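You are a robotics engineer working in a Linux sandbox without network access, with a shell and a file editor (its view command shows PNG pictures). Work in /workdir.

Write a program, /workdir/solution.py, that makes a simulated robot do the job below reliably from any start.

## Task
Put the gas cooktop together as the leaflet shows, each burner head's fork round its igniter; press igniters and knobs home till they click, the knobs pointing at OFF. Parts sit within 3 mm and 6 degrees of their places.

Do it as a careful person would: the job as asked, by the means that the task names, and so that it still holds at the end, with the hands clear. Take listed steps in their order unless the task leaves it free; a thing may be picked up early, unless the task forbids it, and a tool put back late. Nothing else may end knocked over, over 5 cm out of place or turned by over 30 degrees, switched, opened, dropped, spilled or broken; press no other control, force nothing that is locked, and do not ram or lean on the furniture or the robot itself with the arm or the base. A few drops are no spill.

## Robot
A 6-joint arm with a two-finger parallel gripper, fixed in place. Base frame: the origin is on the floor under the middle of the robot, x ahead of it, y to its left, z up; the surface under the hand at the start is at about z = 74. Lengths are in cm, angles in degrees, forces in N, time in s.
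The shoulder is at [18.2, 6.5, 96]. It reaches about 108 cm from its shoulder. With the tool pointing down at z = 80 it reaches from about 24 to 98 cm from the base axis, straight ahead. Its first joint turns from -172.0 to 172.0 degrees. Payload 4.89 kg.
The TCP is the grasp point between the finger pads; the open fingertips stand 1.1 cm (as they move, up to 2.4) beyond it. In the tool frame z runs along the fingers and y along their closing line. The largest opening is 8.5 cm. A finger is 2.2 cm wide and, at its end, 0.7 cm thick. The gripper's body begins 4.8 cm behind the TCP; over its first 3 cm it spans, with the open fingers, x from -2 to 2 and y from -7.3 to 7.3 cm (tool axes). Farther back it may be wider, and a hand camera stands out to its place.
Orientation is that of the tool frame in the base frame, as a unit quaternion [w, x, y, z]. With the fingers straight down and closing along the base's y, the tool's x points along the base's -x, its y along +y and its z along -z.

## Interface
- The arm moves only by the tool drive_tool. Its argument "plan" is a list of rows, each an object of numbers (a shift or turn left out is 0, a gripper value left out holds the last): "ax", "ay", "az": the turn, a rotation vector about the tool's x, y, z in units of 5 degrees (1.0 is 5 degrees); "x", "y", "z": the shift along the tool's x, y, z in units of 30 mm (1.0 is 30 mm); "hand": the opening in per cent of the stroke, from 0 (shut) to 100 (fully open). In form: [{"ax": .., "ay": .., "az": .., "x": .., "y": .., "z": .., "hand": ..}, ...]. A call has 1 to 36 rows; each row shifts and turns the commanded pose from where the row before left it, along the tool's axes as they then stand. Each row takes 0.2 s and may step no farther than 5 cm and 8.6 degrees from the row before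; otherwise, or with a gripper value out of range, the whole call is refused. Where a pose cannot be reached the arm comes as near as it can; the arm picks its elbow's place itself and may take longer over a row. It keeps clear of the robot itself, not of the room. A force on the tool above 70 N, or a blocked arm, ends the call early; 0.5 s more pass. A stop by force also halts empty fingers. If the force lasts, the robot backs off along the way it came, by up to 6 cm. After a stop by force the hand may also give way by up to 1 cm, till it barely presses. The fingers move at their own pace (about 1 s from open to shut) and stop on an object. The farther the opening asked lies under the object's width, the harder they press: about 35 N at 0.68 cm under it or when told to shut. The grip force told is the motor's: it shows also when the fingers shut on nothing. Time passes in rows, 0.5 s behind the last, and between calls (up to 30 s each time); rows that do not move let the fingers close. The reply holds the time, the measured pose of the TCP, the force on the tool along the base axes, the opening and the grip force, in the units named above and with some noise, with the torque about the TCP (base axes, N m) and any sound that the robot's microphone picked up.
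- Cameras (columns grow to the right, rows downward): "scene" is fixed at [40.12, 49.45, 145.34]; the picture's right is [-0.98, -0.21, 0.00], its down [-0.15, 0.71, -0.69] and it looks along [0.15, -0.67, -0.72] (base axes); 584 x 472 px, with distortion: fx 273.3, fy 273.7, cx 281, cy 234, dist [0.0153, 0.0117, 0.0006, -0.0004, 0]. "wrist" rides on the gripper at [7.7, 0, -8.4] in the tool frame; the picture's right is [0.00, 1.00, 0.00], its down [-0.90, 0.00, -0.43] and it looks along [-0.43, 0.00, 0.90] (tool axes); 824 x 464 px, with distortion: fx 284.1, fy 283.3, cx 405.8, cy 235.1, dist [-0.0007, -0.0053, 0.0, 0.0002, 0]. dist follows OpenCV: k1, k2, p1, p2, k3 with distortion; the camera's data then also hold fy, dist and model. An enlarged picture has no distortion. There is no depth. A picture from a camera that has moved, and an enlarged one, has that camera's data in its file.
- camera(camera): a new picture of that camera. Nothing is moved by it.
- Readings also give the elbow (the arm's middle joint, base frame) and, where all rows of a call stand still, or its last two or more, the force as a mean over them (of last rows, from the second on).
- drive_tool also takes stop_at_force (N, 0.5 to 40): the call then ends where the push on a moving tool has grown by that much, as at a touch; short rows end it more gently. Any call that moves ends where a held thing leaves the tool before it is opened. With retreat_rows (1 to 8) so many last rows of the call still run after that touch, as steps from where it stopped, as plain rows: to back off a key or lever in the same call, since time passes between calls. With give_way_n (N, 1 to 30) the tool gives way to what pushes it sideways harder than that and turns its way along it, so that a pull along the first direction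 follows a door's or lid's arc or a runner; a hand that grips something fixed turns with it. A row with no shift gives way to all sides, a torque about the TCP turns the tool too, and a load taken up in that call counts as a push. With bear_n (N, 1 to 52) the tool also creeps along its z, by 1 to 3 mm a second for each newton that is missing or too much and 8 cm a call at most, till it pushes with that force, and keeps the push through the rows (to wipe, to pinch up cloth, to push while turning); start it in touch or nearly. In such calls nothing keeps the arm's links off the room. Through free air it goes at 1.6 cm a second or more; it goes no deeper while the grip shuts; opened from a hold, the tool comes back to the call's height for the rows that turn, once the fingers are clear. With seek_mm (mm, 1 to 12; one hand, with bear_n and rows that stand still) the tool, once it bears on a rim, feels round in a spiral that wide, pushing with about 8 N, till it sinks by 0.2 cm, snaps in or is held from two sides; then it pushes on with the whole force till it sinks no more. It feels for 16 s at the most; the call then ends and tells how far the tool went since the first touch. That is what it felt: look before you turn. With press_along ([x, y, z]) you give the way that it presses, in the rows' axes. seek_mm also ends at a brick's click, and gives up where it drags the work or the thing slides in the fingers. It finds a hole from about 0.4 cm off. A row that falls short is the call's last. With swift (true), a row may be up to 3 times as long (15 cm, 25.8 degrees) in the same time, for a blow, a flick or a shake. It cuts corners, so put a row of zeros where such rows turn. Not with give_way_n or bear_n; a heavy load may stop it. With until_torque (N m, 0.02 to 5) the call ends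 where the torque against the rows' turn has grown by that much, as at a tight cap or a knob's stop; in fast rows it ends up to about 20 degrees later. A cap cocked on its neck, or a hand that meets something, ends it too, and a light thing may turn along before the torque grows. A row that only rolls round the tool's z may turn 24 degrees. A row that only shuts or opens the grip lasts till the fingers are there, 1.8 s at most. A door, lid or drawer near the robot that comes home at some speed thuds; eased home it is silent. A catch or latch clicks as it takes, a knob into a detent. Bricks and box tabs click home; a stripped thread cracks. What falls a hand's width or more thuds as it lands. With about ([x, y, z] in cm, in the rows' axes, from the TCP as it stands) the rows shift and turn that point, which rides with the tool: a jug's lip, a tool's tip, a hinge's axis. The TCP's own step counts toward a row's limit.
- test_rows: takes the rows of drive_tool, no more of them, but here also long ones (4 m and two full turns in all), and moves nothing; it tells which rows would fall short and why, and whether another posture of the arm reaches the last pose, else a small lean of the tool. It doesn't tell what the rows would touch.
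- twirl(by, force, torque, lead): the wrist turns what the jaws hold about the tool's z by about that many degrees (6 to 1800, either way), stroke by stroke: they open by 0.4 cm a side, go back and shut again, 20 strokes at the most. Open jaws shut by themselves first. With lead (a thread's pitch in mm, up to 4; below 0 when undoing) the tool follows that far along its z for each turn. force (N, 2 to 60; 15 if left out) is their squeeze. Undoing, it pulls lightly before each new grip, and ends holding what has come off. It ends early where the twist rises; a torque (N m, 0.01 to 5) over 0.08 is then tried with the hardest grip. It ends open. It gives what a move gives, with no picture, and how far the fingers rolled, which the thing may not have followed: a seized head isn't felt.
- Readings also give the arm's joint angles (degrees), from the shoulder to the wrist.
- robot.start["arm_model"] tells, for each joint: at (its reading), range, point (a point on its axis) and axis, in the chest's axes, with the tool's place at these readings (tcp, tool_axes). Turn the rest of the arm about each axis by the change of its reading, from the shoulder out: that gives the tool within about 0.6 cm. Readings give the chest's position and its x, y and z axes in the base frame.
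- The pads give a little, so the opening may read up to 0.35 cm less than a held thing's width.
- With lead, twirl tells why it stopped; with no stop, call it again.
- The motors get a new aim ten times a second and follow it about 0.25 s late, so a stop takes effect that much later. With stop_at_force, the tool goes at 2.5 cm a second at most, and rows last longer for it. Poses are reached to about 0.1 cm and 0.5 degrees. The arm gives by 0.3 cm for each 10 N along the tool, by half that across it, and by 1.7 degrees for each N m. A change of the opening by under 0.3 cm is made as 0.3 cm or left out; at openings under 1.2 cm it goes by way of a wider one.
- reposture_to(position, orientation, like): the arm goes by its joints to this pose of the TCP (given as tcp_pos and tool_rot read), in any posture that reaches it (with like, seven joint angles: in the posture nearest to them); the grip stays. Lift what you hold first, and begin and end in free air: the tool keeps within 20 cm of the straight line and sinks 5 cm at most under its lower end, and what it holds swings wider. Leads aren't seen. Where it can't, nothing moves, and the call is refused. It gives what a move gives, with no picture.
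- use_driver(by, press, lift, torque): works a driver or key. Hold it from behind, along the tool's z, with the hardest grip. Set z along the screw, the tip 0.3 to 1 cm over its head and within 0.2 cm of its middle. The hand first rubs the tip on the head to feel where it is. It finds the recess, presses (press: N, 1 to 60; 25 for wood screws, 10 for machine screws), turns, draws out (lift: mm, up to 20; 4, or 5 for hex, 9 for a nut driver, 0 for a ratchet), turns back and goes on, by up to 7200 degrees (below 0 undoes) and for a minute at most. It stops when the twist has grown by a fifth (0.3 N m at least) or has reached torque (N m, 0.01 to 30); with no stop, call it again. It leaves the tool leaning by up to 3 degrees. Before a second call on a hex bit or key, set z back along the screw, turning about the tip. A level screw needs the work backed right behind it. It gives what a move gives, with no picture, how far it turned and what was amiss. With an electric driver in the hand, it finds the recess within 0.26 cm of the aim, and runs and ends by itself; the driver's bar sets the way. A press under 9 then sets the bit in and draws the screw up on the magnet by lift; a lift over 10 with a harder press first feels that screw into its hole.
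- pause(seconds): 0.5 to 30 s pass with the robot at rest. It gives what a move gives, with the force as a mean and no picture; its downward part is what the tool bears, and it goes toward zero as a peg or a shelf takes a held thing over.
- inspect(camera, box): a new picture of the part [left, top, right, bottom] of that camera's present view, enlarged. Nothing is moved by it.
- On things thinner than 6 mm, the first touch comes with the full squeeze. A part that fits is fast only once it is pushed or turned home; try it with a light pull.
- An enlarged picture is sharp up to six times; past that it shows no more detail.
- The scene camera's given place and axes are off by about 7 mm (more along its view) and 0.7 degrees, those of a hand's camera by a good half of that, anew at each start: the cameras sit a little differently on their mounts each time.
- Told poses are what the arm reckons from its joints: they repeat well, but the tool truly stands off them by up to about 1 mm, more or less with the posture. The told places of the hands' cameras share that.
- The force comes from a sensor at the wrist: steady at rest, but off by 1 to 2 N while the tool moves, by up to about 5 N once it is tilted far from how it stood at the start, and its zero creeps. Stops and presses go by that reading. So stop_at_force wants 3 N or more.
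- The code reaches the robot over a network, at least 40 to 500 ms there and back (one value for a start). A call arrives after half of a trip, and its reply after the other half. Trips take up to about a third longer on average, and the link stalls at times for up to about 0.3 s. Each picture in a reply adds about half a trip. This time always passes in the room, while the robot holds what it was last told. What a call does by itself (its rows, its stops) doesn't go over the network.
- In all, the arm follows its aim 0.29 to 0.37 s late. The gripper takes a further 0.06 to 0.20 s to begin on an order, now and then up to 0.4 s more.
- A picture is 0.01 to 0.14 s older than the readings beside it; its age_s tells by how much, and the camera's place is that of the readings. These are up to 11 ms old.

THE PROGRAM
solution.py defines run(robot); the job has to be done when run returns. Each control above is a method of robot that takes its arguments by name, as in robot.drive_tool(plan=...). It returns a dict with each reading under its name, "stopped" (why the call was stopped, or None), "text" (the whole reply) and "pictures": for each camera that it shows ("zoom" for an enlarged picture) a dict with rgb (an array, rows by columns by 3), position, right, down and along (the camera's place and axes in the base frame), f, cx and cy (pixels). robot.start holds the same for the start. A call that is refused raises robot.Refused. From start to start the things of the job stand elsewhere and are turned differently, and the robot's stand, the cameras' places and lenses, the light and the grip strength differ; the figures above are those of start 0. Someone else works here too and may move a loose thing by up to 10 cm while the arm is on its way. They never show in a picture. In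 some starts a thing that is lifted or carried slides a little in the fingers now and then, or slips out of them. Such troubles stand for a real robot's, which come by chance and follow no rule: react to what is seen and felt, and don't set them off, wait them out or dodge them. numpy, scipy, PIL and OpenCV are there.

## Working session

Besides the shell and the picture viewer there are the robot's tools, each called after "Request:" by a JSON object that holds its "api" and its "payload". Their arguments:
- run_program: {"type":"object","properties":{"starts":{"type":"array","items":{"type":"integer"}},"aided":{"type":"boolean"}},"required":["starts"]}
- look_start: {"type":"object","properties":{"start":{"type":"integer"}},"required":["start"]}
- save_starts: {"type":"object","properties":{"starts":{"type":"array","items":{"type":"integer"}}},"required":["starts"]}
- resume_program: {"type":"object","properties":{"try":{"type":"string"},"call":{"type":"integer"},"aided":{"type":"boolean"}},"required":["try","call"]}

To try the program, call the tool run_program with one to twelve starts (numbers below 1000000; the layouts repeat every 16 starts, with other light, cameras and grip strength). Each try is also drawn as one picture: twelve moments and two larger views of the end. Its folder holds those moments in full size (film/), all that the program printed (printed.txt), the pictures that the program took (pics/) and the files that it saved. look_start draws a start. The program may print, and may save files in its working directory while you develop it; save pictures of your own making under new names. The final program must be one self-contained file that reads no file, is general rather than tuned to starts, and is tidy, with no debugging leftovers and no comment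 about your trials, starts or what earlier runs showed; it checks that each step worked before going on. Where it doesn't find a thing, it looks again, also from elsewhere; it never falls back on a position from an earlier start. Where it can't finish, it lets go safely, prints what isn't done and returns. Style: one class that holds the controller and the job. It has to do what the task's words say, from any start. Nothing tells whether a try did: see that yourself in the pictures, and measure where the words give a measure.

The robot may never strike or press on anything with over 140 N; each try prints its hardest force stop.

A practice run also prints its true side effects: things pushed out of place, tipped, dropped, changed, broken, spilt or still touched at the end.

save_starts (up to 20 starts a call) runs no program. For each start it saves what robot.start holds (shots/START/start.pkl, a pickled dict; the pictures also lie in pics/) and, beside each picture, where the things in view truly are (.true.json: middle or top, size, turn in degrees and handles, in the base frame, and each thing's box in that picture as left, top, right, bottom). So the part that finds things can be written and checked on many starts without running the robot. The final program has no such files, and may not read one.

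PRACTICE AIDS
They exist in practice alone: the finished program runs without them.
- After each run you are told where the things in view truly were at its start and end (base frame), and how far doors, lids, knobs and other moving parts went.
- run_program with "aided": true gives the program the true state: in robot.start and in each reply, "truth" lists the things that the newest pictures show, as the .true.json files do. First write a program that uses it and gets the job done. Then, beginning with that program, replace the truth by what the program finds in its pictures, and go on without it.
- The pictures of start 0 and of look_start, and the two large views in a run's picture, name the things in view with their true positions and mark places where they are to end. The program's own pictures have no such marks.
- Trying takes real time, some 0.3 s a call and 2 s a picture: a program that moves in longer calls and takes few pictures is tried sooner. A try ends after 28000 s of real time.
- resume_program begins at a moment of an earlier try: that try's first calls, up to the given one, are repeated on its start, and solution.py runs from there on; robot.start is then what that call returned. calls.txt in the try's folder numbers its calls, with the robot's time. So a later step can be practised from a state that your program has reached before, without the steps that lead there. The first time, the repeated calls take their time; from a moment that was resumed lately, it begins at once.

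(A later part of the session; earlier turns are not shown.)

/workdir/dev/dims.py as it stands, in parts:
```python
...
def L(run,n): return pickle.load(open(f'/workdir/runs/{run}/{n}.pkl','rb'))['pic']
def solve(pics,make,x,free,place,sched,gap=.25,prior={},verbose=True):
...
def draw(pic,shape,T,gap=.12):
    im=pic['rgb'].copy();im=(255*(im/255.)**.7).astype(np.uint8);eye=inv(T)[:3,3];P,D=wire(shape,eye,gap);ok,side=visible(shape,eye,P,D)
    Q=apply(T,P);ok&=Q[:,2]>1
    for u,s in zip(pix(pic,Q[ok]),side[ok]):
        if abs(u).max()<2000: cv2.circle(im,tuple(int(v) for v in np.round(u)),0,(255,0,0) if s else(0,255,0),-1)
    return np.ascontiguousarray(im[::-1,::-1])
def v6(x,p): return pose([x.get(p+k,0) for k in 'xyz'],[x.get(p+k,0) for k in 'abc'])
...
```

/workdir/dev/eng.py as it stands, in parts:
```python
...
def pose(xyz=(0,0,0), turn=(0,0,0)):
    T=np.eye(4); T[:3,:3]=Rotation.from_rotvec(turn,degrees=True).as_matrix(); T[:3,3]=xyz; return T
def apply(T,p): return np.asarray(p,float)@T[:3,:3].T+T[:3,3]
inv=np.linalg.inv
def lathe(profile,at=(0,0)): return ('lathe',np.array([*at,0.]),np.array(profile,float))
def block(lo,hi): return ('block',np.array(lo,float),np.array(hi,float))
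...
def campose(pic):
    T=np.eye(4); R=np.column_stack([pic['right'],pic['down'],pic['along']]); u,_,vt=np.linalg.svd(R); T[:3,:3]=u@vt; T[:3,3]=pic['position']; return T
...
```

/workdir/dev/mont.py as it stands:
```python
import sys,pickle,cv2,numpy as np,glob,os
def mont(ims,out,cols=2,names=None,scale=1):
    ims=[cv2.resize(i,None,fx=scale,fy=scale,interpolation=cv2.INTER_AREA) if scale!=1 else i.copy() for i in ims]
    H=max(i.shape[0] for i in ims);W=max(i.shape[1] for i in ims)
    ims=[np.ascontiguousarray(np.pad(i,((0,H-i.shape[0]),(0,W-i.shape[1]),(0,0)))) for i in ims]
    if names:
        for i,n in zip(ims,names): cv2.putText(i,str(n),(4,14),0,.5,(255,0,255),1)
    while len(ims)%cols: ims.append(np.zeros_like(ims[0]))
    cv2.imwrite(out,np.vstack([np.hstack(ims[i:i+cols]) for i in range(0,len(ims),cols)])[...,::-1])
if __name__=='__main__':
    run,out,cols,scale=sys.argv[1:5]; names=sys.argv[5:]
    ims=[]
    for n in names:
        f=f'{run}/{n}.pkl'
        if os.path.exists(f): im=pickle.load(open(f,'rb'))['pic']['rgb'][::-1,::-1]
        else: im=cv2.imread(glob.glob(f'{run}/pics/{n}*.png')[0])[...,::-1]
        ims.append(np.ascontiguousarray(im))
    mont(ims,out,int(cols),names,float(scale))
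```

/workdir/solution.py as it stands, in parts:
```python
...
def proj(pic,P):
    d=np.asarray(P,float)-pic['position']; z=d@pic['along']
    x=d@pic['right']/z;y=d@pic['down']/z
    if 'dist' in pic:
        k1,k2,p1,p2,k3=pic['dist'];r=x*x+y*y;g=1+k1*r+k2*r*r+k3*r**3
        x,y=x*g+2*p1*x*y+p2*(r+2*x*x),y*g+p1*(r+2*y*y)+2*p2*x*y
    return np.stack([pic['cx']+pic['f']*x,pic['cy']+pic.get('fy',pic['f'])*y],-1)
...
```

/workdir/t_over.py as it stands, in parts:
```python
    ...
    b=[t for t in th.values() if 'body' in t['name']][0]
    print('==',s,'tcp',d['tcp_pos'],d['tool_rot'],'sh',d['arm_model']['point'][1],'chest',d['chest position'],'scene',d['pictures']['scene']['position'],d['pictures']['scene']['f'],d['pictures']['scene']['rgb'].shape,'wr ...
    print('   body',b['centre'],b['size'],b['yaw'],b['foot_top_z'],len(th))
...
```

View /workdir/v/m1.png

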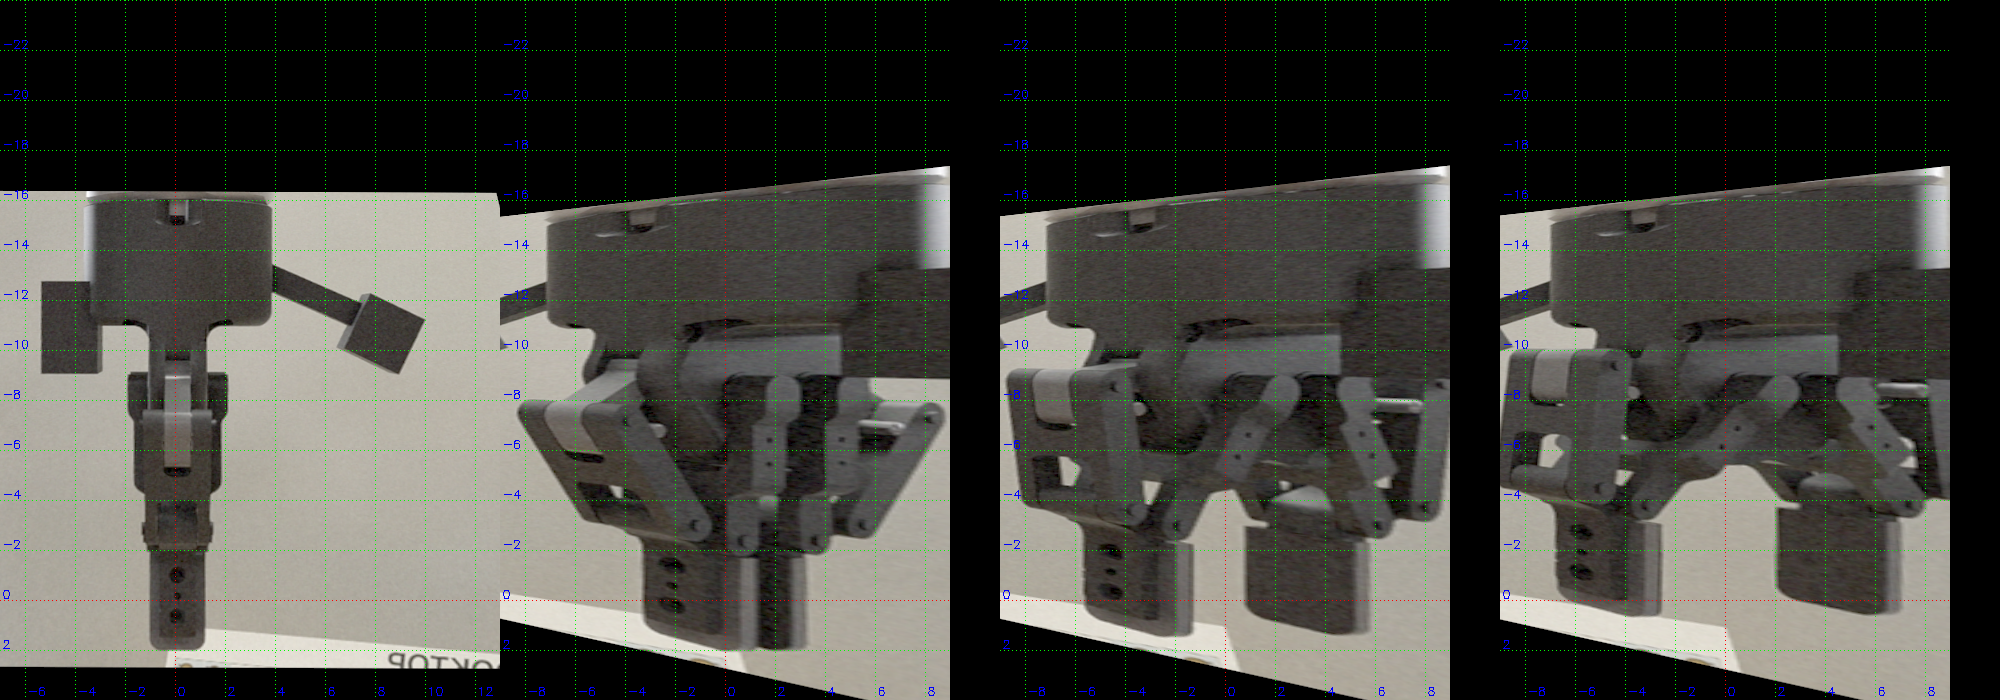

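```bash
cd /workdir/dev
cat > d5.py <<'E'
from dims import *
np.set_printoptions(precision=3,suppress=True)
M=v6(pickle.load(open('hob1.pkl','rb')),'_m')
p=L('004_start0','b');C=campose(p)@M
pts=[]
for (u,v),z in(((241,424),74),((511,360),74),((241,211),100.4),((479,201),100.4)):
    d=C[:3,:3]@[(823-u-p['cx'])/p['f'],(463-v-p['cy'])/p['fy'],1];P=C[:3,3]+d*(z-C[2,3])/d[2];pts.append(P)
    print(P,apply(inv(pose((91.5,-45,74),(0,0,-117))),P))
ims=[]
for w in (8.5,6,4,2,1):
    d=pickle.load(open(f'../runs/006_start0/fz{w}.pkl','rb'));p=d['pic'];T=np.eye(4);T[:3,:3]=d['R'];T[:3,3]=d['p']
    K=inv(campose(p)@M)@T
    def make(x): return [block((-x['a'],x['w']/2,x['t']-x['l']),(x['a'],x['w']/2+x['th'],x['t'])),block((-x['a'],-x['w']/2-x['th'],x['t']-x['l']),(x['a'],-x['w']/2,x['t']))]
    x=dict(a=1.1,w=w+.03,t=1.05+np.sqrt(5.715**2-(w/2-.49)**2)-4.3,l=3.75,th=.7,_y=0,_x=0)
    x=solve([p],make,x,['w','t','th','_y','l'],lambda x,i:K@v6(x,'_'),[(12,4),(8,2.5),(6,1.5),(4,1)],gap=.08,verbose=False)
    print(w,{k:round(float(v),3) for k,v in x.items()}, inv(T)@campose(p)@[0,0,0,1])
    ims.append(draw(p,make(x),K@v6(x,'_')))
mont([ims[0],ims[3]],'../v/m1.png',2)
pics=[L('005_start0',f'p15{s}') for s in 'ab']
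make=lambda x:[block((-x['a'],-x['b'],0),(x['a'],x['b'],x['h']))]+[lathe([(x['r'],x['h']+.001),(0,x['h']+.001)],(s*x['d'],0)) for s in(-1,1)]
x=dict(a=5.5,b=1.8,h=1.6,r=.4,d=3,_x=50.6,_y=-9.45,_z=74,_c=-135)
print(solve(pics,make,x,['a','b','h','r','d','_x','_y','_c'],lambda x,i:inv(campose(pics[i])@M)@v6(x,'_'),[(20,6),(12,4),(8,2.5),(6,1.5)],gap=.1,verbose=False))
for s in range(16):
    d=pickle.load(open(f'../shots/{s}/start.pkl','rb'));T=np.eye(4);q=d['tool_rot'];T[:3,:3]=Rotation.from_quat([*q[1:],q[0]]).as_matrix();T[:3,3]=d['tcp_pos'];m=inv(T)@campose(d['pictures']['wrist']);print(s,m[:3,3],Rotation.from_matrix(m[:3,:3]).as_rotvec(degrees=True),[d['pictures']['wrist'][k] for k in('f','fy','cx','cy')],d['pictures']['wrist']['dist'][:2])
E
python3 d5.py
```

```text
[ 92.723 -22.021  74.   ] [-21.03   -9.343   0.   ]
[ 73.386 -59.443  74.   ] [21.092 -9.582  0.   ]
[106.249 -28.83  100.4  ] [-21.103   5.8    26.4  ]
[ 85.437 -64.957 100.4  ] [20.534  3.659 26.4  ]
8.5 {'a': 1.1, 'w': 8.696, 't': 1.3, 'l': 3.806, 'th': 0.686, '_y': -0.087, '_x': 0.0} [ 7.824 -0.089 -8.443  1.   ]
6 {'a': 1.1, 'w': 6.153, 't': 2.112, 'l': 3.801, 'th': 0.682, '_y': -0.09, '_x': 0.0} [ 7.824 -0.089 -8.443  1.   ]
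4 {'a': 1.1, 'w': 4.118, 't': 2.482, 'l': 3.799, 'th': 0.678, '_y': -0.091, '_x': 0.0} [ 7.824 -0.089 -8.443  1.   ]
2 {'a': 1.1, 'w': 2.071, 't': 2.35, 'l': 3.495, 'th': 0.68, '_y': -0.094, '_x': 0.0} [ 7.824 -0.089 -8.443  1.   ]
1 {'a': 1.1, 'w': 1.054, 't': 2.342, 'l': 3.469, 'th': 0.678, '_y': -0.095, '_x': 0.0} [ 7.824 -0.089 -8.443  1.   ]
{'a': np.float64(5.492914940239163), 'b': np.float64(1.7939412352313542), 'h': np.float64(1.5250033309980637), 'r': np.float64(0.3839828224990689), 'd': np.float64(3.003081333976861), '_x': np.float64(50.57669255818738), '_y': np.float64(-9.49969719140573), '_z': 74, '_c': np.float64(-134.92892244511)}
0 [ 7.797  0.06  -8.434] [-19.979 -20.039  88.39 ] [284.1, 283.3, 405.8, 235.1] [-0.001 -0.005]
1 [ 7.78   0.017 -8.47 ] [-19.871 -20.052  88.351] [284.1, 283.3, 405.8, 235.1] [-0.001 -0.005]
2 [ 7.81  0.02 -8.45] [-19.927 -20.001  88.406] [284.1, 283.3, 405.8, 235.1] [-0.001 -0.005]
3 [ 7.61   0.018 -8.44 ] [-19.966 -20.053  88.434] [284.1, 283.3, 405.8, 235.1] [-0.001 -0.005]
4 [ 7.61  -0.065 -8.44 ] [-20.051 -19.891  88.257] [284.1, 283.3, 405.8, 235.1] [-0.001 -0.005]
5 [ 7.76  0.03 -8.46] [-19.89  -20.002  88.45 ] [284.1, 283.3, 405.8, 235.1] [-0.001 -0.005]
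6 [ 7.563  0.05  -8.455] [-20.024 -19.96   88.354] [284.1, 283.3, 405.8, 235.1] [-0.001 -0.005]
7 [ 7.61 -0.09 -8.44] [-20.024 -20.032  88.307] [284.1, 283.3, 405.8, 235.1] [-0.001 -0.005]
8 [ 7.56  -0.037 -8.47 ] [-19.953 -19.975  88.452] [284.1, 283.3, 405.8, 235.1] [-0.001 -0.005]
9 [ 7.793  0.01  -8.446] [-19.853 -19.942  88.39 ] [284.1, 283.3, 405.8, 235.1] [-0.001 -0.005]
10 [ 7.58   0.023 -8.47 ] [-20.032 -19.892  88.411] [284.1, 283.3, 405.8, 235.1] [-0.001 -0.005]
11 [ 7.57 -0.06 -8.47] [-19.939 -20.069  88.406] [284.1, 283.3, 405.8, 235.1] [-0.001 -0.005]
12 [ 7.763 -0.02  -8.476] [-19.963 -19.978  88.361] [284.1, 283.3, 405.8, 235.1] [-0.001 -0.005]
13 [ 7.707  0.073 -8.455] [-20.026 -19.877  88.455] [284.1, 283.3, 405.8, 235.1] [-0.001 -0.005]
14 [ 7.68   0.065 -8.45 ] [-19.975 -19.922  88.343] [284.1, 283.3, 405.8, 235.1] [-0.001 -0.005]
15 [ 7.583 -0.09  -8.465] [-19.953 -19.986  88.464] [284.1, 283.3, 405.8, 235.1] [-0.001 -0.005]
```

View /workdir/v/m1.png

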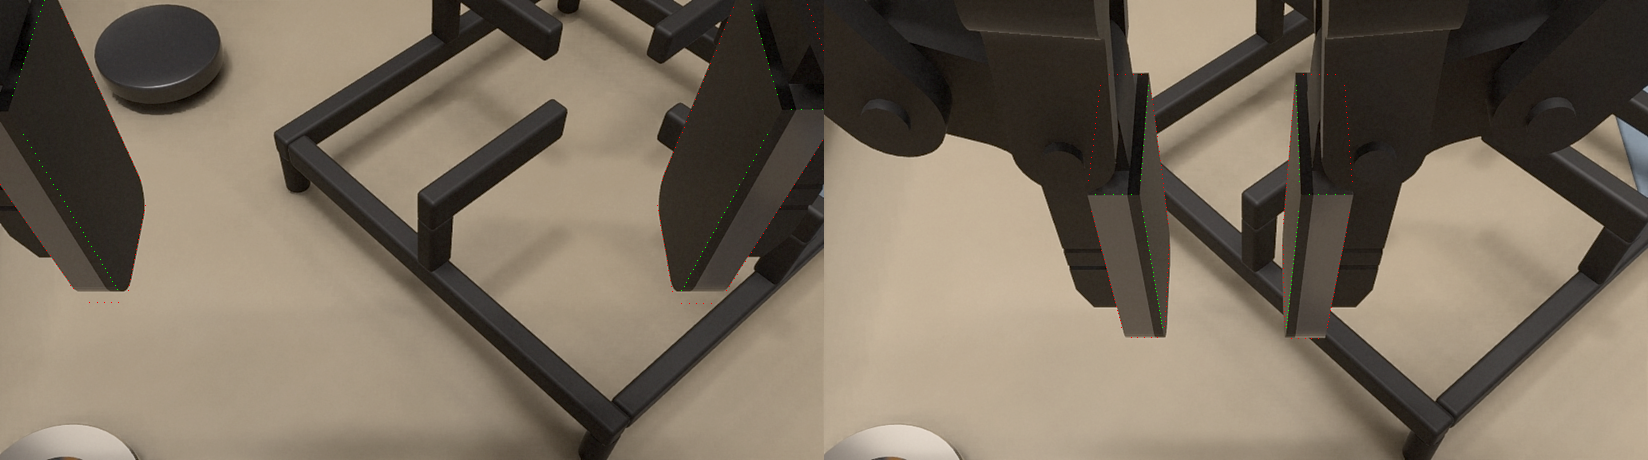

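```bash
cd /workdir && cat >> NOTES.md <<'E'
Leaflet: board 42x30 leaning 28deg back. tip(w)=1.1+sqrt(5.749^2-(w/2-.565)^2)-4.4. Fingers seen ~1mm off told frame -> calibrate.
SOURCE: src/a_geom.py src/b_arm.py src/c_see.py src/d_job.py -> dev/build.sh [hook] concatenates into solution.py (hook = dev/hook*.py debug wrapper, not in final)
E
mkdir -p src && cat > src/a_geom.py <<'E'
"""Puts the two-burner gas cooktop together in the order of its leaflet.

Lengths are in cm and angles in degrees; poses are 4 x 4 matrices. Everything is
found by fitting the edges of solid models to pictures of the hand camera.
"""
from itertools import product
from types import SimpleNamespace as Record

import cv2
import numpy as np
from numpy.linalg import inv, norm
from scipy.spatial.transform import Rotation

# ---------------------------------------------------------------- poses

UP = np.array([0.0, 0.0, 1.0])


def pose(xyz=(0, 0, 0), turn=(0, 0, 0)):
    matrix = np.eye(4)
    matrix[:3, :3] = cv2.Rodrigues(np.radians(np.array(turn, float)))[0]
    matrix[:3, 3] = xyz
    return matrix


def spin(angle):
    return pose(turn=(0, 0, angle))


def pitch(angle):
    return pose(turn=(0, angle, 0))


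def raised(matrix, height):
    return pose((0, 0, height)) @ matrix


def carry(matrix, points):
    return np.asarray(points, float) @ matrix[:3, :3].T + matrix[:3, 3]


def unit(vectors):
    return vectors / np.maximum(norm(vectors, axis=-1, keepdims=True), 1e-12)


def heading(vector):
    return np.degrees(np.arctan2(vector[1], vector[0]))


def between(a, b):
    return np.degrees(np.arccos(np.clip(unit(a) @ unit(b), -1, 1)))


def turn_of(matrix):
    return Rotation.from_matrix(matrix[:3, :3]).as_rotvec(degrees=True)


def facing(azimuth, tilt=0.0):
    """Fingers down, the camera looking towards azimuth, the fingertips swung that way by tilt."""
    return spin(azimuth) @ pitch(180 - tilt)


# ---------------------------------------------------------------- solid models
# A shape is a list of solids. A "lathe" is a profile of (radius, height) turned about an upright
# axis, a "block" is a box, a "mass" is a box without sharp edges and a "mark" a painted patch.


def lathe(profile, at=(0, 0)):
    return "lathe", np.array([*at, 0.0]), np.array(profile, float)


def box(a, b, sort="block"):
    return sort, np.minimum(a, b).astype(float), np.maximum(a, b).astype(float)


def tube(bore, radius, low, high, bevel_in, bevel_out, at=(0, 0)):
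    return lathe([(radius, low), (radius, high - bevel_out), (radius - bevel_out, high),
                  (bore + bevel_in, high), (bore, high - bevel_in), (bore, low)], at)


def peg(radius, low, high, bevel, at=(0, 0)):
    return lathe([(radius, low), (radius, high - bevel), (radius - bevel, high), (0, high)], at)


def ring_shape(r):
    return [lathe([(r, 0), (r, 1.16), (r - 0.2, 1.16), (r - 0.48, 0.41), (r - 1.42, 0.41),
                   (r - 1.61, 0.84), (r - 1.81, 0.84), (r - 1.81, 0)])]


def head_shape(r):
    crown = lathe([(0, 0), (1.85, 0), (1.85, 0.85), (r, 0.85), (r, 2.02), (r - 0.04, 2.06),
                   (r - 0.5, 2.06), (r - 0.6, 1.96), (r - 0.6, 1.47), (0, 1.47)])
    return [crown] + [box((r - 0.3, s * 0.73, 0.92), (r + 1.4, s * 1.03, 1.35)) for s in (-1, 1)]


def cap_shape(r):
    return [lathe([(0, 0), (r - 0.7, 0), (r - 0.7, 0.55), (r, 0.55), (r, 1.12), (r - 0.08, 1.23),
                   (0, 1.4)])]


def support_shape():
    bars = [((-6.75, 6.75, 1.6), (7.45, 7.45, 2.42)), ((-0.33, 6.75, 2.42), (0.33, 7.45, 4.33)),
            ((-0.33, 2.2, 4.33), (0.33, 7.46, 5.32))]
    shape = []
    for quarter in map(spin, (0, 90, 180, 270)):
        shape += [box(*carry(quarter, corners)) for corners in bars]
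        shape.append(lathe([(0, 0), (0.37, 0), (0.445, 0.08), (0.445, 1.6)],
                           carry(quarter, (7.1, 7.1, 0))[:2]))
    return shape


def hob_shape():
    shape = [box((-16.98, -12.42, -0.08), (16.98, 12.06, 0)),
             box((-16.9, -12.35, -DECK), (16.9, 12.0, -0.1), "mass")]
    for burner in BURNERS:
        shape += [tube(0.55, 0.89, 0, 0.44, 0.08, 0.02, burner.centre + corner)
                  for corner in product((-7.1, 7.1), repeat=2)]
        shape += [peg(burner.disc, 0, 0.8, 0.15, burner.centre),
                  tube(1.97, 2.39, 0.8, 1.79, 0.09, 0.04, burner.centre),
                  peg(0.295, 0.8, 1.08, 0.09, burner.centre),
                  tube(0.345, 0.595, 0.8, 1.78, 0.055, 0.01, burner.socket),
                  peg(1.195, 0, 0.845, 0.09, burner.valve),
                  peg(0.295, 0.845, 2.245, 0.095, burner.valve)]
    return shape


def reach_of(width):
    """How far the fingertips stand beyond the TCP at this opening."""
    return np.sqrt(5.749 ** 2 - (width / 2 - 0.565) ** 2) - 3.3


def hand_shape(width):
    """The fingers as the hand camera sees them, in the tool frame."""
    y, tip = width / 2, reach_of(width)
    shape = [box((-2, -7, -10), (2, 7, -6.3), "mass")]
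    for s in (-1, 1):
        shape += [box((-1.1, s * y, tip - 3.75), (1.1, s * (y + 0.69), tip)),
                  box((-0.8, s * (y + 0.7), tip - 3.8), (0.8, s * (y + 1.6), tip), "mass"),
                  box((-1.6, s * (y + 0.1), -7), (1.6, s * (y + 3.4), tip - 3.85), "mass"),
                  box((-1.9, s * y, -7), (1.9, s * 7.3, tip - 6), "mass")]
    return shape


def hand_points(width, tip):
    """Points on the skin of the fingertips, and on the rest of the hand, in the tool frame."""
    y = width / 2
    section = [(0, 0), (0.35, 0), (0.7, 0), (1.0, 0.3), (1.2, 0.6), (1.3, 1.1), (1.35, 1.6),
               (1.4, 2.2), (1.45, 2.8), (1.5, 3.4)]
    section += [(out, back) for out in (0, 0.7) for back in np.arange(0.4, 3.8, 0.4)]
    tips = [(x * (1.0 if out <= 0.7 else 0.7), s * (y + out), tip - back)
            for x in np.linspace(-1.1, 1.1, 7) for s in (-1, 1) for out, back in section]
    link = [(y + out, tip - 3.9) for out in (0.3, 1.0, 1.8, 2.5)]
    link += list(np.linspace((y + 3.1, tip - 4.6), (6.2 + y / 4, -6.3), 5))
    link += [(out, -6) for out in (0, 1.5, 3)] + [(6.8, -8.5)]
    rest = [(x, s * out, z) for x in (-1.8, -0.6, 0.6, 1.8) for s in (-1, 1) for out, z in link]
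    rest += [(4 * np.cos(a), 4 * np.sin(a), z) for a in np.arange(12) * np.pi / 6
             for z in (-10.3, -13, -16, -20)]
    rest += list(product((-5.6, -3), (-2.5, 0, 2.5), (-8.3, -10.3, -12.4)))
    rest += list(product((6.5, 8.3, 10.1), (-2.5, 0, 2.5), (-8.3, -10, -11.8)))
    return np.array(tips), np.array(rest, float)


# ---------------------------------------------------------------- the kit
# The cooktop's frame lies on its steel deck: x to the right, y away from the knobs.

TABLE = 74.0
DECK = 5.0
BURNERS = [Record(size=size, centre=np.array([x, 3.55]), disc=disc, crown=crown,
                  socket=np.array([x, 3.55]) + (crown + 0.85) / np.sqrt(2),
                  valve=np.array([x, -8.45]))
           for size, x, disc, crown in (("large", -8.2, 4.6, 2.9), ("small", 8.2, 4.1, 2.4))]
HOB = hob_shape()
LEAFLET = [box((-21, 0, 0), (21, 0.2, 30))]
LEAFLET_LEAN = pose(turn=(-28, 0, 0))


def kind(shape, colour, radius, height, period, count=1, rest=np.eye(4)):
    """period: the turn after which it looks the same (0: any); rest: how it lies on a flat top."""
    return Record(shape=shape, colour=colour, radius=radius, height=height, period=period,
                  count=count, rest=rest)


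KINDS = {
    "large drip ring": kind(ring_shape(6.5), "black", 6.5, 1.16, 0),
    "small drip ring": kind(ring_shape(6.0), "black", 6.0, 1.16, 0),
    "large burner head": kind(head_shape(2.89), "brass", 2.9, 2.06, 360),
    "small burner head": kind(head_shape(2.39), "brass", 2.4, 2.06, 360),
    "large flame cap": kind(cap_shape(2.89), "black", 2.9, 1.4, 0),
    "small flame cap": kind(cap_shape(2.39), "black", 2.4, 1.4, 0),
    "igniter": kind([lathe([(0, -0.9), (0.2, -0.9), (0.295, -0.8), (0.295, 0), (0.595, 0),
                            (0.595, 1.46), (0.445, 1.61), (0.075, 1.61), (0.075, 2.0), (0, 2.0)])],
                    "white", 1.0, 2.0, 0, 2, pose((0.8, 0, 0.6), (0, -90, 0))),
    "pan support": kind(support_shape(), "black", 7.5, 5.32, 90, 2),
    "bezel": kind([tube(1.27, 2.5, 0, 0.76, 0.135, 0.065)], "chrome", 2.5, 0.76, 0, 2),
    "knob": kind([peg(1.89, 0, 1.68, 0.1), box((-0.58, -1.79, 1.68), (0.58, 1.79, 2.98)),
                  box((-0.155, 0.3, 2.985), (0.155, 1.7, 2.985), "mark")],
                 "black", 1.9, 2.98, 360, 2),
    "holder": kind([box((-5.5, -1.8, 0), (5.5, 1.8, 1.55))]
                   + [lathe([(0.385, 1.555), (0, 1.555)], (x, 0)) for x in (-3, 3)],
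                   "wood", 1.8, 1.55, 180),
}

# ---------------------------------------------------------------- rays and edges


def cast(shape, eye, rays):
    """The distance along each ray from the eye to the shape (infinite for a miss)."""
    nearest = np.full(len(rays), np.inf)
    with np.errstate(all="ignore"):
        for sort, a, b in shape:
            if sort == "lathe":
                o = eye - a
                dd, od, oo = (rays[:, :2] ** 2).sum(1), rays[:, :2] @ o[:2], o[:2] @ o[:2]
                near = np.flatnonzero(oo - od ** 2 / dd <= b[:, 0].max() ** 2)
                dd, od, dz, hit = dd[near], od[near], rays[near, 2], nearest[near]
                for (r0, z0), (r1, z1) in zip(b[:-1], b[1:]):
                    if z0 == z1:
                        t = (z0 - o[2]) / dz
                        rr = oo + 2 * t * od + t * t * dd
                        on = (t > 0) & ((rr - r0 * r0) * (rr - r1 * r1) <= 0)
                        hit = np.where(on, np.minimum(hit, t), hit)
                        continue
                    slope = (r1 - r0) / (z1 - z0)
                    r = r0 + slope * (o[2] - z0)
                    qa, qb = dd - (slope * dz) ** 2, od - r * slope * dz
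                    root = np.sqrt(qb * qb - qa * (oo - r * r))
                    for t in ((-qb - root) / qa, (-qb + root) / qa):
                        z = o[2] + t * dz
                        hit = np.where((t > 0) & ((z - z0) * (z - z1) <= 0), np.minimum(hit, t), hit)
                nearest[near] = hit
            elif sort != "mark":
                t0, t1 = (a - eye) / rays, (b - eye) / rays
                enter, leave = np.minimum(t0, t1).max(1), np.maximum(t0, t1).min(1)
                nearest = np.where((enter <= leave) & (enter > 0), np.minimum(nearest, enter), nearest)
    return nearest


def circle(centre, radius, gap):
    angles = np.linspace(0, 2 * np.pi, max(12, int(2 * np.pi * radius / gap)), endpoint=False) + 0.1
    out = np.column_stack([np.cos(angles), np.sin(angles), 0 * angles])
    return centre + radius * out, np.cross(UP, out)


def line(a, b, gap):
    count = max(2, int(norm(b - a) / gap))
    shares = 0.06 + 0.88 * (np.arange(count) + 0.5) / count
    return a + shares[:, None] * (b - a), np.tile(unit(b - a), (count, 1))


def edges_of(shape, eye, gap):
    """Points on the edges that show from the eye, their tangents, and which are on the outline."""
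    pieces = []
    for sort, a, b in shape:
        if sort == "lathe":
            pieces += [circle(a + z * UP, r, gap) for r, z in b if r > 0]
            o = eye - a
            for (r0, z0), (r1, z1) in zip(b[:-1], b[1:]):
                if r0 == r1 and z1 > z0 + 0.15:
                    spread = np.degrees(np.arccos(min(1, r0 / norm(o[:2]))))
                    for side in (-spread, spread):
                        foot = a + r0 * spin(heading(o) + side)[:3, 0]
                        pieces.append(line(foot + z0 * UP, foot + z1 * UP, gap))
        elif sort != "mass":
            for corner, axis in product(set(product(*zip(a, b))), range(3)):
                if corner[axis] == a[axis] and b[axis] > a[axis] + 0.25:
                    pieces.append(line(np.array(corner), np.where(np.arange(3) == axis, b, corner), gap))
    points, tangents = map(np.vstack, zip(*pieces))
    rays = points - eye
    distance, across = norm(rays, axis=1), np.cross(unit(rays), tangents)
    left, right = (cast(shape, eye, unit(rays + s * unit(across))) for s in (-0.012, 0.012))
    shows = ((np.maximum(left, right) > distance - 0.06) & (np.minimum(left, right) < distance + 0.6)
             & (norm(across, axis=1) > 0.25))
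    return points[shows], tangents[shows], (np.isinf(left) | np.isinf(right))[shows]


def stencil_of(shape, rest):
    """Level edges of a resting shape for the coarse search: point, tangent, low and high end."""
    pieces = []
    for sort, a, b in shape:
        if sort == "lathe" and rest[2, 2] < 0.5:
            for (r0, z0), (r1, z1) in zip(b[:-1], b[1:]):
                ends = [((0, s * r0, z0), (0, s * r1, z1)) for s in (-1, 1)]
                if np.hypot(r1 - r0, z1 - z0) > 0.28 and max(r0, r1) > 0.1:
                    pieces += [(*line(*carry(rest, end), 0.25), rest[2, 3], rest[2, 3]) for end in ends]
        elif sort == "lathe":
            walls = [(r0, min(z0, z1), max(z0, z1)) for (r0, z0), (r1, z1) in zip(b[:-1], b[1:])
                     if r0 == r1 and (r0 == b[:, 0].max() or z1 < z0) and r0 > 0.5]
            pieces += [(*circle(a, r, max(0.45, r / 5)), low, high) for r, low, high in walls]
        elif sort == "block" and (b - a)[:2].max() > 1:
            corners = np.array([a, (b[0], a[1], 0), b, (a[0], b[1], 0)]) * (1, 1, 0)
            pieces += [(*line(p, q, max(0.5, norm(q - p) / 9)), a[2], b[2])
                       for p, q in zip(corners, np.roll(corners, 1, 0)) if norm(q - p) > 1]
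    return np.array([(*p[:2], heading(t), low, high) for points, tangents, low, high in pieces
                     for p, t in zip(points, tangents)])


# ---------------------------------------------------------------- pictures

BINS = 8


def to_pixels(picture, points):
    """Projects points that are given in the camera's frame."""
    depth = np.maximum(points[..., 2], 0.1)
    x, y = points[..., 0] / depth, points[..., 1] / depth
    k1, k2, p1, p2, k3 = picture.dist
    rr = np.minimum(x * x + y * y, 4)
    gain = 1 + rr * (k1 + rr * (k2 + rr * k3))
    bent = (x * gain + 2 * p1 * x * y + p2 * (rr + 2 * x * x),
            y * gain + 2 * p2 * x * y + p1 * (rr + 2 * y * y))
    return np.stack(bent, -1) * picture.focal + picture.centre


def to_rays(picture, pixels):
    (fx, fy), (cx, cy) = picture.focal, picture.centre
    lens = np.array([[fx, 0, cx], [0, fy, cy], [0, 0, 1]])
    flat = cv2.undistortPoints(np.array(pixels, float).reshape(-1, 1, 2), lens, picture.dist)[:, 0]
    return unit(np.column_stack([flat, np.ones(len(flat))]))


def inside(picture, pixels):
    return ((pixels > 3) & (pixels < picture.size - 4)).all(-1)


def sample(picture, pixels):
    return cv2.remap(picture.tone, pixels.astype(np.float32), None, cv2.INTER_LINEAR,
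                     borderMode=cv2.BORDER_REPLICATE)


def contrast(steps):
    """Brightness and colour steps as one edge strength."""
    grey = steps.mean(-1)
    return np.sqrt(grey ** 2 + 2 * ((steps - grey[..., None]) ** 2).sum(-1))


def edges_across(picture, pixels, normals, reach):
    """The offsets and weights of the picture's edges along each normal."""
    steps = np.arange(-reach - 2, reach + 3)
    grid = pixels[:, None] + steps[None, :, None] * normals[:, None]
    along = normals[:, None, ::-1] * (1, -1)
    tones = sum(sample(picture, grid + s * along) for s in (-1.5, 0, 1.5)) / 3
    strength = contrast((tones[:, 2:] - tones[:, :-2]) / 2)
    left, middle, right = strength[:, :-2], strength[:, 1:-1], strength[:, 2:]
    peak = (middle >= left) & (middle > right)
    shift = 0.5 * (left - right) / np.minimum(left - 2 * middle + right, -1e-9)
    return (steps[2:-2] + np.where(peak, shift, 0),
            np.where(peak, middle ** 2 / (middle ** 2 + 0.025 ** 2), 0))


def edge_pixels(picture):
    """The picture's edge pixels and their directions."""
    dx, dy = (cv2.Sobel(picture.tone, cv2.CV_32F, *order, scale=1 / 8) for order in ((1, 0), (0, 1)))
    channel = (dx * dx + dy * dy).argmax(2)[..., None]
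    dx, dy = (np.take_along_axis(d, channel, 2)[..., 0] for d in (dx, dy))
    found = cv2.Canny((dx * 2000).astype(np.int16), (dy * 2000).astype(np.int16), 36, 70,
                      L2gradient=True)
    v, u = np.nonzero(found)
    return np.column_stack([u, v]).astype(float), unit(np.column_stack([-dy[v, u], dx[v, u]]))
E
cat > src/b_arm.py <<'E'


# ---------------------------------------------------------------- the controller and the job

CELL = 0.1
MAP_CORNER = np.array([-80.0, -50.0])
MAP_SIZE = (1600, 1100)


class Assembler:
    """Drives the arm, keeps track of the things on the table and does the job."""

    def __init__(self, robot):
        self.robot = robot
        self.read(robot.start)
        self.aim = self.tool.copy()
        self.arm = self.measure_arm(robot.start)
        self.lens = self.picture(robot.start["pictures"]["wrist"])
        self.mount = inv(self.tool) @ self.lens.told
        self.mount_error = np.eye(4)
        self.fingers = np.eye(4)
        self.hob = None
        self.leaflet = None
        self.things = []
        self.held = None
        self.stamps = {}
        self.heights = None

    # ------------------------------------------------------------ the arm

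    def read(self, reply):
        w, x, y, z = reply["tool_rot"]
        self.tool = pose(reply["tcp_pos"], Rotation.from_quat([x, y, z, w]).as_rotvec(degrees=True))
        self.width = reply["width"]
        self.force = np.array(reply["force"])
        self.reply = reply

    @staticmethod
    def measure_arm(start):
        model = start["arm_model"]
        points = np.array(model["point"]) + start["chest position"]
        tcp = np.array(model["tcp"]) + start["chest position"]
        left, along = np.array(model["axis"][1]), np.array(model["tool_axes"][2])
        hand = (tcp - points[5]) @ along
        wrist = tcp - hand * along
        upper, fore = (norm(np.cross(points[b] - points[a], left)) for a, b in ((1, 3), (3, 4)))
        return Record(base=points[0], upper=upper, fore=fore, hand=hand,
                      side=(wrist - points[0]) @ left, link=norm(wrist - points[5]))

    def posture(self, tool):
        """The arm's bend, roll and wrist joints for a tool pose, with the elbow up."""
        arm, along = self.arm, tool[:3, 2]
        wrist = tool[:3, 3] - arm.hand * along
        offset = wrist - arm.base
        swing = np.arctan2(offset[1], offset[0]) - np.arcsin(min(1, arm.side / norm(offset[:2])))
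        out = np.array([np.cos(swing), np.sin(swing), 0])
        left = np.array([-out[1], out[0], 0])
        axis = unit(np.cross(left, along))
        joint = wrist + arm.link * axis
        span = np.hypot((joint - arm.base) @ out, joint[2] - arm.base[2])
        cosine = (span ** 2 - arm.upper ** 2 - arm.fore ** 2) / (2 * arm.upper * arm.fore)
        bend = np.degrees(np.arccos(np.clip(cosine, -1, 1)))
        roll = np.degrees(np.arctan2(np.cross(axis, tool[:3, 0]) @ along, axis @ tool[:3, 0]))
        fits = (10 < bend < 148 and abs(roll) < 168 and abs(left @ along) < 0.88
                and (joint - arm.base) @ out > 15)
        return Record(fits=fits, bend=bend, roll=roll, axis=axis,
                      joints=np.array([wrist, joint, joint - arm.side * left]))

    def leg(self, start, end, step=4.5):
        """Tool poses on a straight line; the wrist rolls the way round that its joint allows."""
        rolls = self.posture(start).roll, self.posture(end).roll
        swing = unit(np.cross(start[:3, 2], end[:3, 2])) * between(start[:3, 2], end[:3, 2])

        def at(share):
            tool = pose(turn=share * swing) @ start
            tool[:3, 3] = start[:3, 3] + share * (end[:3, 3] - start[:3, 3])
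            return tool @ spin(rolls[0] + share * (rolls[1] - rolls[0]) - self.posture(tool).roll)

        count = max(1, int(np.ceil(norm(end[:3, 3] - start[:3, 3]) / step)))
        while True:
            poses = [at(k / count) for k in range(1, count)] + [end]
            worst = max(norm(turn_of(inv(a) @ b)) for a, b in zip([start] + poses, poses))
            if worst < 8.2:
                return poses
            count = int(count * worst / 8) + 1

    def drive(self, poses, **options):
        """Runs through the poses; tells whether the tool got to the last without being stopped."""
        for first in range(0, len(poses), 36):
            rows = []
            for target in poses[first:first + 36]:
                step = inv(self.aim) @ target
                values = [*step[:3, 3] / 3, *turn_of(step) / 5]
                rows.append(dict(zip(("x", "y", "z", "ax", "ay", "az"), map(float, values))))
                self.aim = target
            self.read(self.robot.drive_tool(plan=rows, **options))
            miss = inv(self.aim) @ self.tool
            astray = norm(miss[:3, 3]) > 0.25 or norm(turn_of(miss)) > 1.2
            if self.reply["stopped"] or astray or "bear_n" in options:
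                self.aim = self.tool.copy()
            if self.reply["stopped"] or norm(miss[:3, 3]) > 1.5 or norm(turn_of(miss)) > 5:
                return False
        return True

    def move(self, target, step=4.5, **options):
        return self.drive(self.leg(self.aim, target, step), **options)

    def trim(self, target, within=0.05):
        """Takes up what the arm leaves of a move; returns the aim that puts the tool on target."""
        for _ in range(4):
            miss = target @ inv(self.tool)
            if norm(target[:3, 3] - self.tool[:3, 3]) < within and norm(turn_of(miss)) < 0.6:
                break
            self.move(miss @ self.aim, step=1.0)
        return self.aim

    def set_fingers(self, width):
        self.read(self.robot.drive_tool(plan=[{"hand": float(np.clip(width / 8.5 * 100, 0, 100))}]))

    # ------------------------------------------------------------ keeping clear

    def stamp(self, shape, place):
        """A patch of the height map, in the cooktop's frame, for one shape."""
        local = inv(self.hob) @ place
        key = (id(shape), np.round(local, 3).tobytes())
        if key not in self.stamps:
            points = carry(local, edges_of(shape, carry(inv(local), local[:3, 3] + (1, 1, 900)), 1)[0])
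            low = np.clip((points.min(0)[:2] - 2.5 - MAP_CORNER) / CELL, 0, MAP_SIZE).astype(int)
            high = np.clip((points.max(0)[:2] + 2.5 - MAP_CORNER) / CELL, 0, MAP_SIZE).astype(int)
            cells = np.mgrid[low[0]:high[0], low[1]:high[1]].reshape(2, -1).T
            eye = local[:3, 3] + (0.01, 0.01, 3000)
            rays = unit(np.column_stack([MAP_CORNER + (cells + 0.5) * CELL, np.zeros(len(cells))]) - eye)
            top = eye[2] + rays[:, 2] * cast(shape, carry(inv(local), eye), rays @ local[:3, :3])
            self.stamps[key] = (slice(low[0], high[0]), slice(low[1], high[1])), top.reshape(high - low)
        return self.stamps[key]

    def solids(self, without=None):
        found = [(HOB, self.hob)] if self.hob is not None else []
        if self.leaflet is not None:
            found.append((LEAFLET, self.leaflet))
        return found + [(KINDS[thing.name].shape, thing.pose) for thing in self.things
                        if thing is not without and thing is not self.held]

    def map_heights(self, without=None):
        """Height maps of all that is known, grown sideways by a small, a fair and a wide margin."""
        top = np.full(MAP_SIZE, -DECK, np.float32)
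        for shape, place in self.solids(without):
            window, patch = self.stamp(shape, place)
            top[window] = np.maximum(top[window], patch)
        self.heights = [cv2.dilate(top, cv2.getStructuringElement(cv2.MORPH_ELLIPSE, (size, size)))
                        for size in (3, 9)] + [cv2.dilate(top, np.ones((31, 31), np.uint8))]

    def headroom(self, points, margin):
        """How far the lowest of the points is above the height map."""
        if self.heights is None:
            return points[:, 2].min() - TABLE - DECK - 8
        local = carry(inv(self.hob), points)
        cells = np.clip((local[:, :2] - MAP_CORNER) / CELL, 0, np.array(MAP_SIZE) - 1).astype(int)
        return (local[:, 2] - self.heights[margin][cells[:, 0], cells[:, 1]]).min()

    def wrist_fits(self, tool):
        arm = self.posture(tool)
        ball = 5.5 * np.array([(0, 0, -1.1), (1, 0, -0.6), (-1, 0, -0.6), (0, 1, -0.6), (0, -1, -0.6)])
        return arm.fits and self.headroom((arm.joints[:, None] + ball).reshape(-1, 3), 2) > 0.5

    def crowding(self, tool, skin):
        """0 where the hand has room, 1 where it just fits, infinite where it does not."""
        tips, rest = (carry(tool @ self.fingers, points) for points in skin)
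        if self.headroom(tips, 0) < 0 or self.headroom(rest, 1) < 0.25 or not self.wrist_fits(tool):
            return np.inf
        return 0.6 * (self.headroom(tips, 1) < 0) + 0.4 * (self.headroom(rest, 2) < 0.8)

    def route(self, start, end):
        """A way up, across and down that keeps the hand and its load well above everything."""
        skin = np.vstack(hand_points(self.width, reach_of(self.width)))[::3]
        if self.held is not None:
            load = edges_of(KINDS[self.held.name].shape, np.array([1.0, 1, -900]), 0.8)[0]
            skin = np.vstack([skin, carry(self.held.in_hand, load)])
        ends = [start, end]
        lowest = [carry(tool, skin)[:, 2].min() for tool in ends]
        floor = TABLE + DECK if self.hob is None else self.hob[2, 3]
        front = [] if self.hob is None else [carry(self.hob, (x, -14, 0)) for x in (-22, 0, 22)]
        for level, via in product(floor + np.array([1.5, 3.5, 5.5, 8, 11, 15, 20]), [None] + front):
            tops = [raised(tool, max(0, level - low)) for tool, low in zip(ends, lowest)]
            if via is not None:
                middle = self.leg(*tops)
                middle = middle[len(middle) // 2].copy()
                middle[:2, 3] = via[:2]
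                tops.insert(1, middle)
            across = [tool for a, b in zip(tops, tops[1:]) for tool in self.leg(a, b, 2.5)]
            if all(self.wrist_fits(tool) and self.headroom(carry(tool, skin), 2) > 1.0
                   for tool in across):
                return tops + [end]
        return None

    def travel(self, target):
        self.map_heights() if self.hob is not None else None
        corners = self.route(self.aim, target)
        if corners is None:
            return False
        poses = [self.aim]
        for corner in corners:
            if not np.allclose(corner, poses[-1], atol=0.01):
                poses += self.leg(poses[-1], corner) + [corner]
        return self.drive(poses[1:])
E
cat > src/c_see.py <<'E'

    # ------------------------------------------------------------ pictures

    @staticmethod
    def picture(data):
        axes = np.column_stack([data["right"], data["down"], data["along"]])
        rgb = np.asarray(data["rgb"], np.float32)
        return Record(told=pose(data["position"], turn_of(axes)), size=np.array(rgb.shape[1::-1]),
                      focal=np.array([data["f"], data.get("fy", data["f"])]),
                      centre=np.array([data["cx"], data["cy"]]),
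                      dist=np.array(data.get("dist", np.zeros(5)), float),
                      tone=cv2.GaussianBlur(np.log(rgb + 25), (0, 0), 0.7))

    def snap(self, points=None):
        """A picture of the hand camera, enlarged so that it just shows the points."""
        size = self.lens.size
        zoom = 1
        if points is not None:
            pixels = to_pixels(self.lens, carry(inv(self.tool @ self.mount @ self.mount_error), points))
            low, high = np.clip(pixels.min(0), 0, size), np.clip(pixels.max(0), 0, size)
            zoom = min(6, (size / np.maximum(high - low, 1)).min())
        if zoom < 1.15:
            data = self.robot.camera(camera="wrist")["pictures"]["wrist"]
        else:
            corner = np.clip((low + high - size / zoom) / 2, 0, size - size / zoom)
            frame = [int(value) for value in (*corner, *(corner + size / zoom))]
            data = self.robot.inspect(camera="wrist", box=frame)["pictures"]["zoom"]
        picture = self.picture(data)
        picture.tool = picture.told @ inv(self.mount)
        picture.width = self.width
        return picture

    def eye(self, picture):
        return picture.told @ self.mount_error

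    def screens(self, picture, without=None):
        """What may hide a thing in the picture: the hand, its load and all other things."""
        found = [(hand_shape(picture.width), picture.tool @ self.fingers)]
        if self.held is not None and self.held is not without:
            found.append((KINDS[self.held.name].shape, picture.tool @ self.held.in_hand))
        return found + self.solids(without)

    def hidden(self, picture, points, screens):
        eye = self.eye(picture)[:3, 3]
        rays, distance = unit(points - eye), norm(points - eye, axis=1)
        covered = np.zeros(len(points), bool)
        for shape, place in screens:
            covered |= cast(shape, carry(inv(place), eye), rays @ place[:3, :3]) < distance - 0.3
        return covered

    def viewpoint(self, point, distance, azimuth, tilt, above=14):
        """The tool pose from which the point shows that far above the picture's middle."""
        sight = facing(azimuth, tilt)[:3, 2]
        tool = facing(azimuth, tilt + above - between(self.mount[:3, 2], UP))
        tool[:3, 3] = point - distance * sight - tool[:3, :3] @ self.mount[:3, 3]
        return tool

    def view(self, point, distance, turn=0):
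        """Takes the camera to look at a point, as steeply as the arm allows."""
        outward = heading(point - self.arm.base)
        for tilt, swerve in product((8, 18, 28, 38, 48), (turn, turn / 2, turn - 25, turn + 25)):
            target = self.viewpoint(point, distance, outward + swerve, tilt)
            if self.posture(target).fits and self.travel(target):
                return True
        return False

    @staticmethod
    def around(point, radius, height=0.0):
        rim = circle(np.asarray(point, float), radius, radius / 2)[0]
        return np.vstack([rim, rim + height * UP])

    # ------------------------------------------------------------ fitting models

    def trace(self, scene, values, reach, gap):
        """Compares a model's edges with its picture, for small changes of the values."""
        picture, shape, place, screens = scene
        to_camera = inv(self.eye(picture))
        seen = to_camera @ place(values)
        points, tangents, outline = edges_of(shape, inv(seen)[:3, 3], gap)
        pixels = to_pixels(picture, carry(seen, points))
        keep = inside(picture, pixels) & (carry(seen, points)[:, 2] > 3)
        keep[keep] = ~self.hidden(picture, carry(place(values), points[keep]), screens)
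        if keep.sum() < 12:
            return None
        points, pixels = points[keep], pixels[keep]
        along = unit(to_pixels(picture, carry(seen, points + 0.01 * tangents[keep])) - pixels)
        normals = along[:, ::-1] * (1, -1)
        slopes = [to_pixels(picture, carry(to_camera @ place(values + 1e-3 * step), points)) - pixels
                  for step in np.eye(len(values))]
        scale = picture.focal[0] / np.median(carry(seen, points)[:, 2])
        offsets, weights = edges_across(picture, pixels, normals, int(reach * scale) + 4)
        order = np.argsort(-weights, axis=1)[:, :max(4, weights.shape[1] // 6)]
        return Record(slopes=np.column_stack([(s * normals).sum(1) for s in slopes]) / 1e-3,
                      offsets=np.take_along_axis(offsets, order, 1), scale=scale,
                      weights=np.take_along_axis(weights, order, 1), outline=outline[keep],
                      shown=keep[outline].mean() if outline.any() else 0.0)

    @staticmethod
    def agreement(trace, change, blur):
        """For each model point: how well an edge backs it, and where that edge lies."""
        blur = max(0.9, blur * trace.scale)
        misses = (trace.offsets - (trace.slopes @ change)[:, None]) / blur
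        pulls = trace.weights * np.exp(-0.5 * misses ** 2)
        return pulls.max(1), (pulls * trace.offsets).sum(1) / (pulls.sum(1) + 1e-9), blur

    def settle(self, traces, values, change, spread, blurs):
        for blur in blurs:
            matrix, vector = np.diag(spread ** -2.0), -values / spread ** 2
            for trace in traces:
                backing, offsets, width = self.agreement(trace, change, blur)
                weights = backing * (1 + trace.outline) * 40 / len(backing) / width ** 2
                matrix = matrix + (trace.slopes.T * weights) @ trace.slopes
                vector = vector + (trace.slopes.T * weights) @ offsets
            change = np.linalg.solve(matrix, vector)
        return change

    def merit(self, traces, change, blur):
        return np.mean([np.average(self.agreement(trace, change, blur)[0], weights=1 + trace.outline)
                        for trace in traces])

    def align(self, scenes, spread, reach, gap):
        """Finds the values that lay the models on their pictures; edges may be off by reach."""
        spread = np.array(spread, float)
        values = np.zeros(len(spread))
        guesses = np.random.default_rng(0).uniform(-2, 2, (500, len(spread))) * spread
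        for stage, window in enumerate((reach, reach / 3, 0.06, 0.04)):
            traces = [self.trace(scene, values, window, gap * (2 if stage == 0 else 1))
                      for scene in scenes]
            traces = [trace for trace in traces if trace is not None]
            if not traces:
                return values, Record(outline=0.0, inner=0.0, shown=0.0)
            starts = [np.zeros(len(spread))]
            if stage == 0:
                starts += sorted(guesses, key=lambda guess: -self.merit(traces, guess, window / 6))[:5]
            blurs = np.geomspace(window / (6 if stage == 0 else 4), max(0.01, window / 25), 10)
            changes = [self.settle(traces, values, start, spread, blurs) for start in starts]
            change = max(changes, key=lambda c: self.merit(traces, c, blurs[-1])
                         - 0.004 * (((values + c) / spread) ** 2).sum())
            values = values + change
        backing = np.concatenate([self.agreement(trace, change, 0.035)[0] for trace in traces]) > 0.3
        outline = np.concatenate([trace.outline for trace in traces])
        return values, Record(outline=backing[outline].sum() / max(1, outline.sum()),
                              inner=backing[~outline].sum() / max(1, (~outline).sum()),
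                              shown=np.mean([trace.shown for trace in traces]))

    def fit(self, picture, shape, guess, spread, reach, screens, frame=None, gap=0.15):
        """Fits a pose; spread tells how far it may shift along and turn about the frame's axes."""
        frame = pose(guess[:3, 3]) if frame is None else frame
        free, relative = np.flatnonzero(spread), inv(frame) @ guess

        def place(values):
            change = np.zeros(6)
            change[free] = values
            return frame @ pose(change[:3], change[3:]) @ relative

        values, quality = self.align([(picture, shape, place, screens)], np.array(spread)[free],
                                     reach, gap)
        return place(values), quality

    # ------------------------------------------------------------ searching a picture

    def proposals(self, picture, stencil, period, step, centre, radius, level, cell, count):
        """The places and turns on a level top at which the stencil meets most edges."""
        if not hasattr(picture, "edges"):
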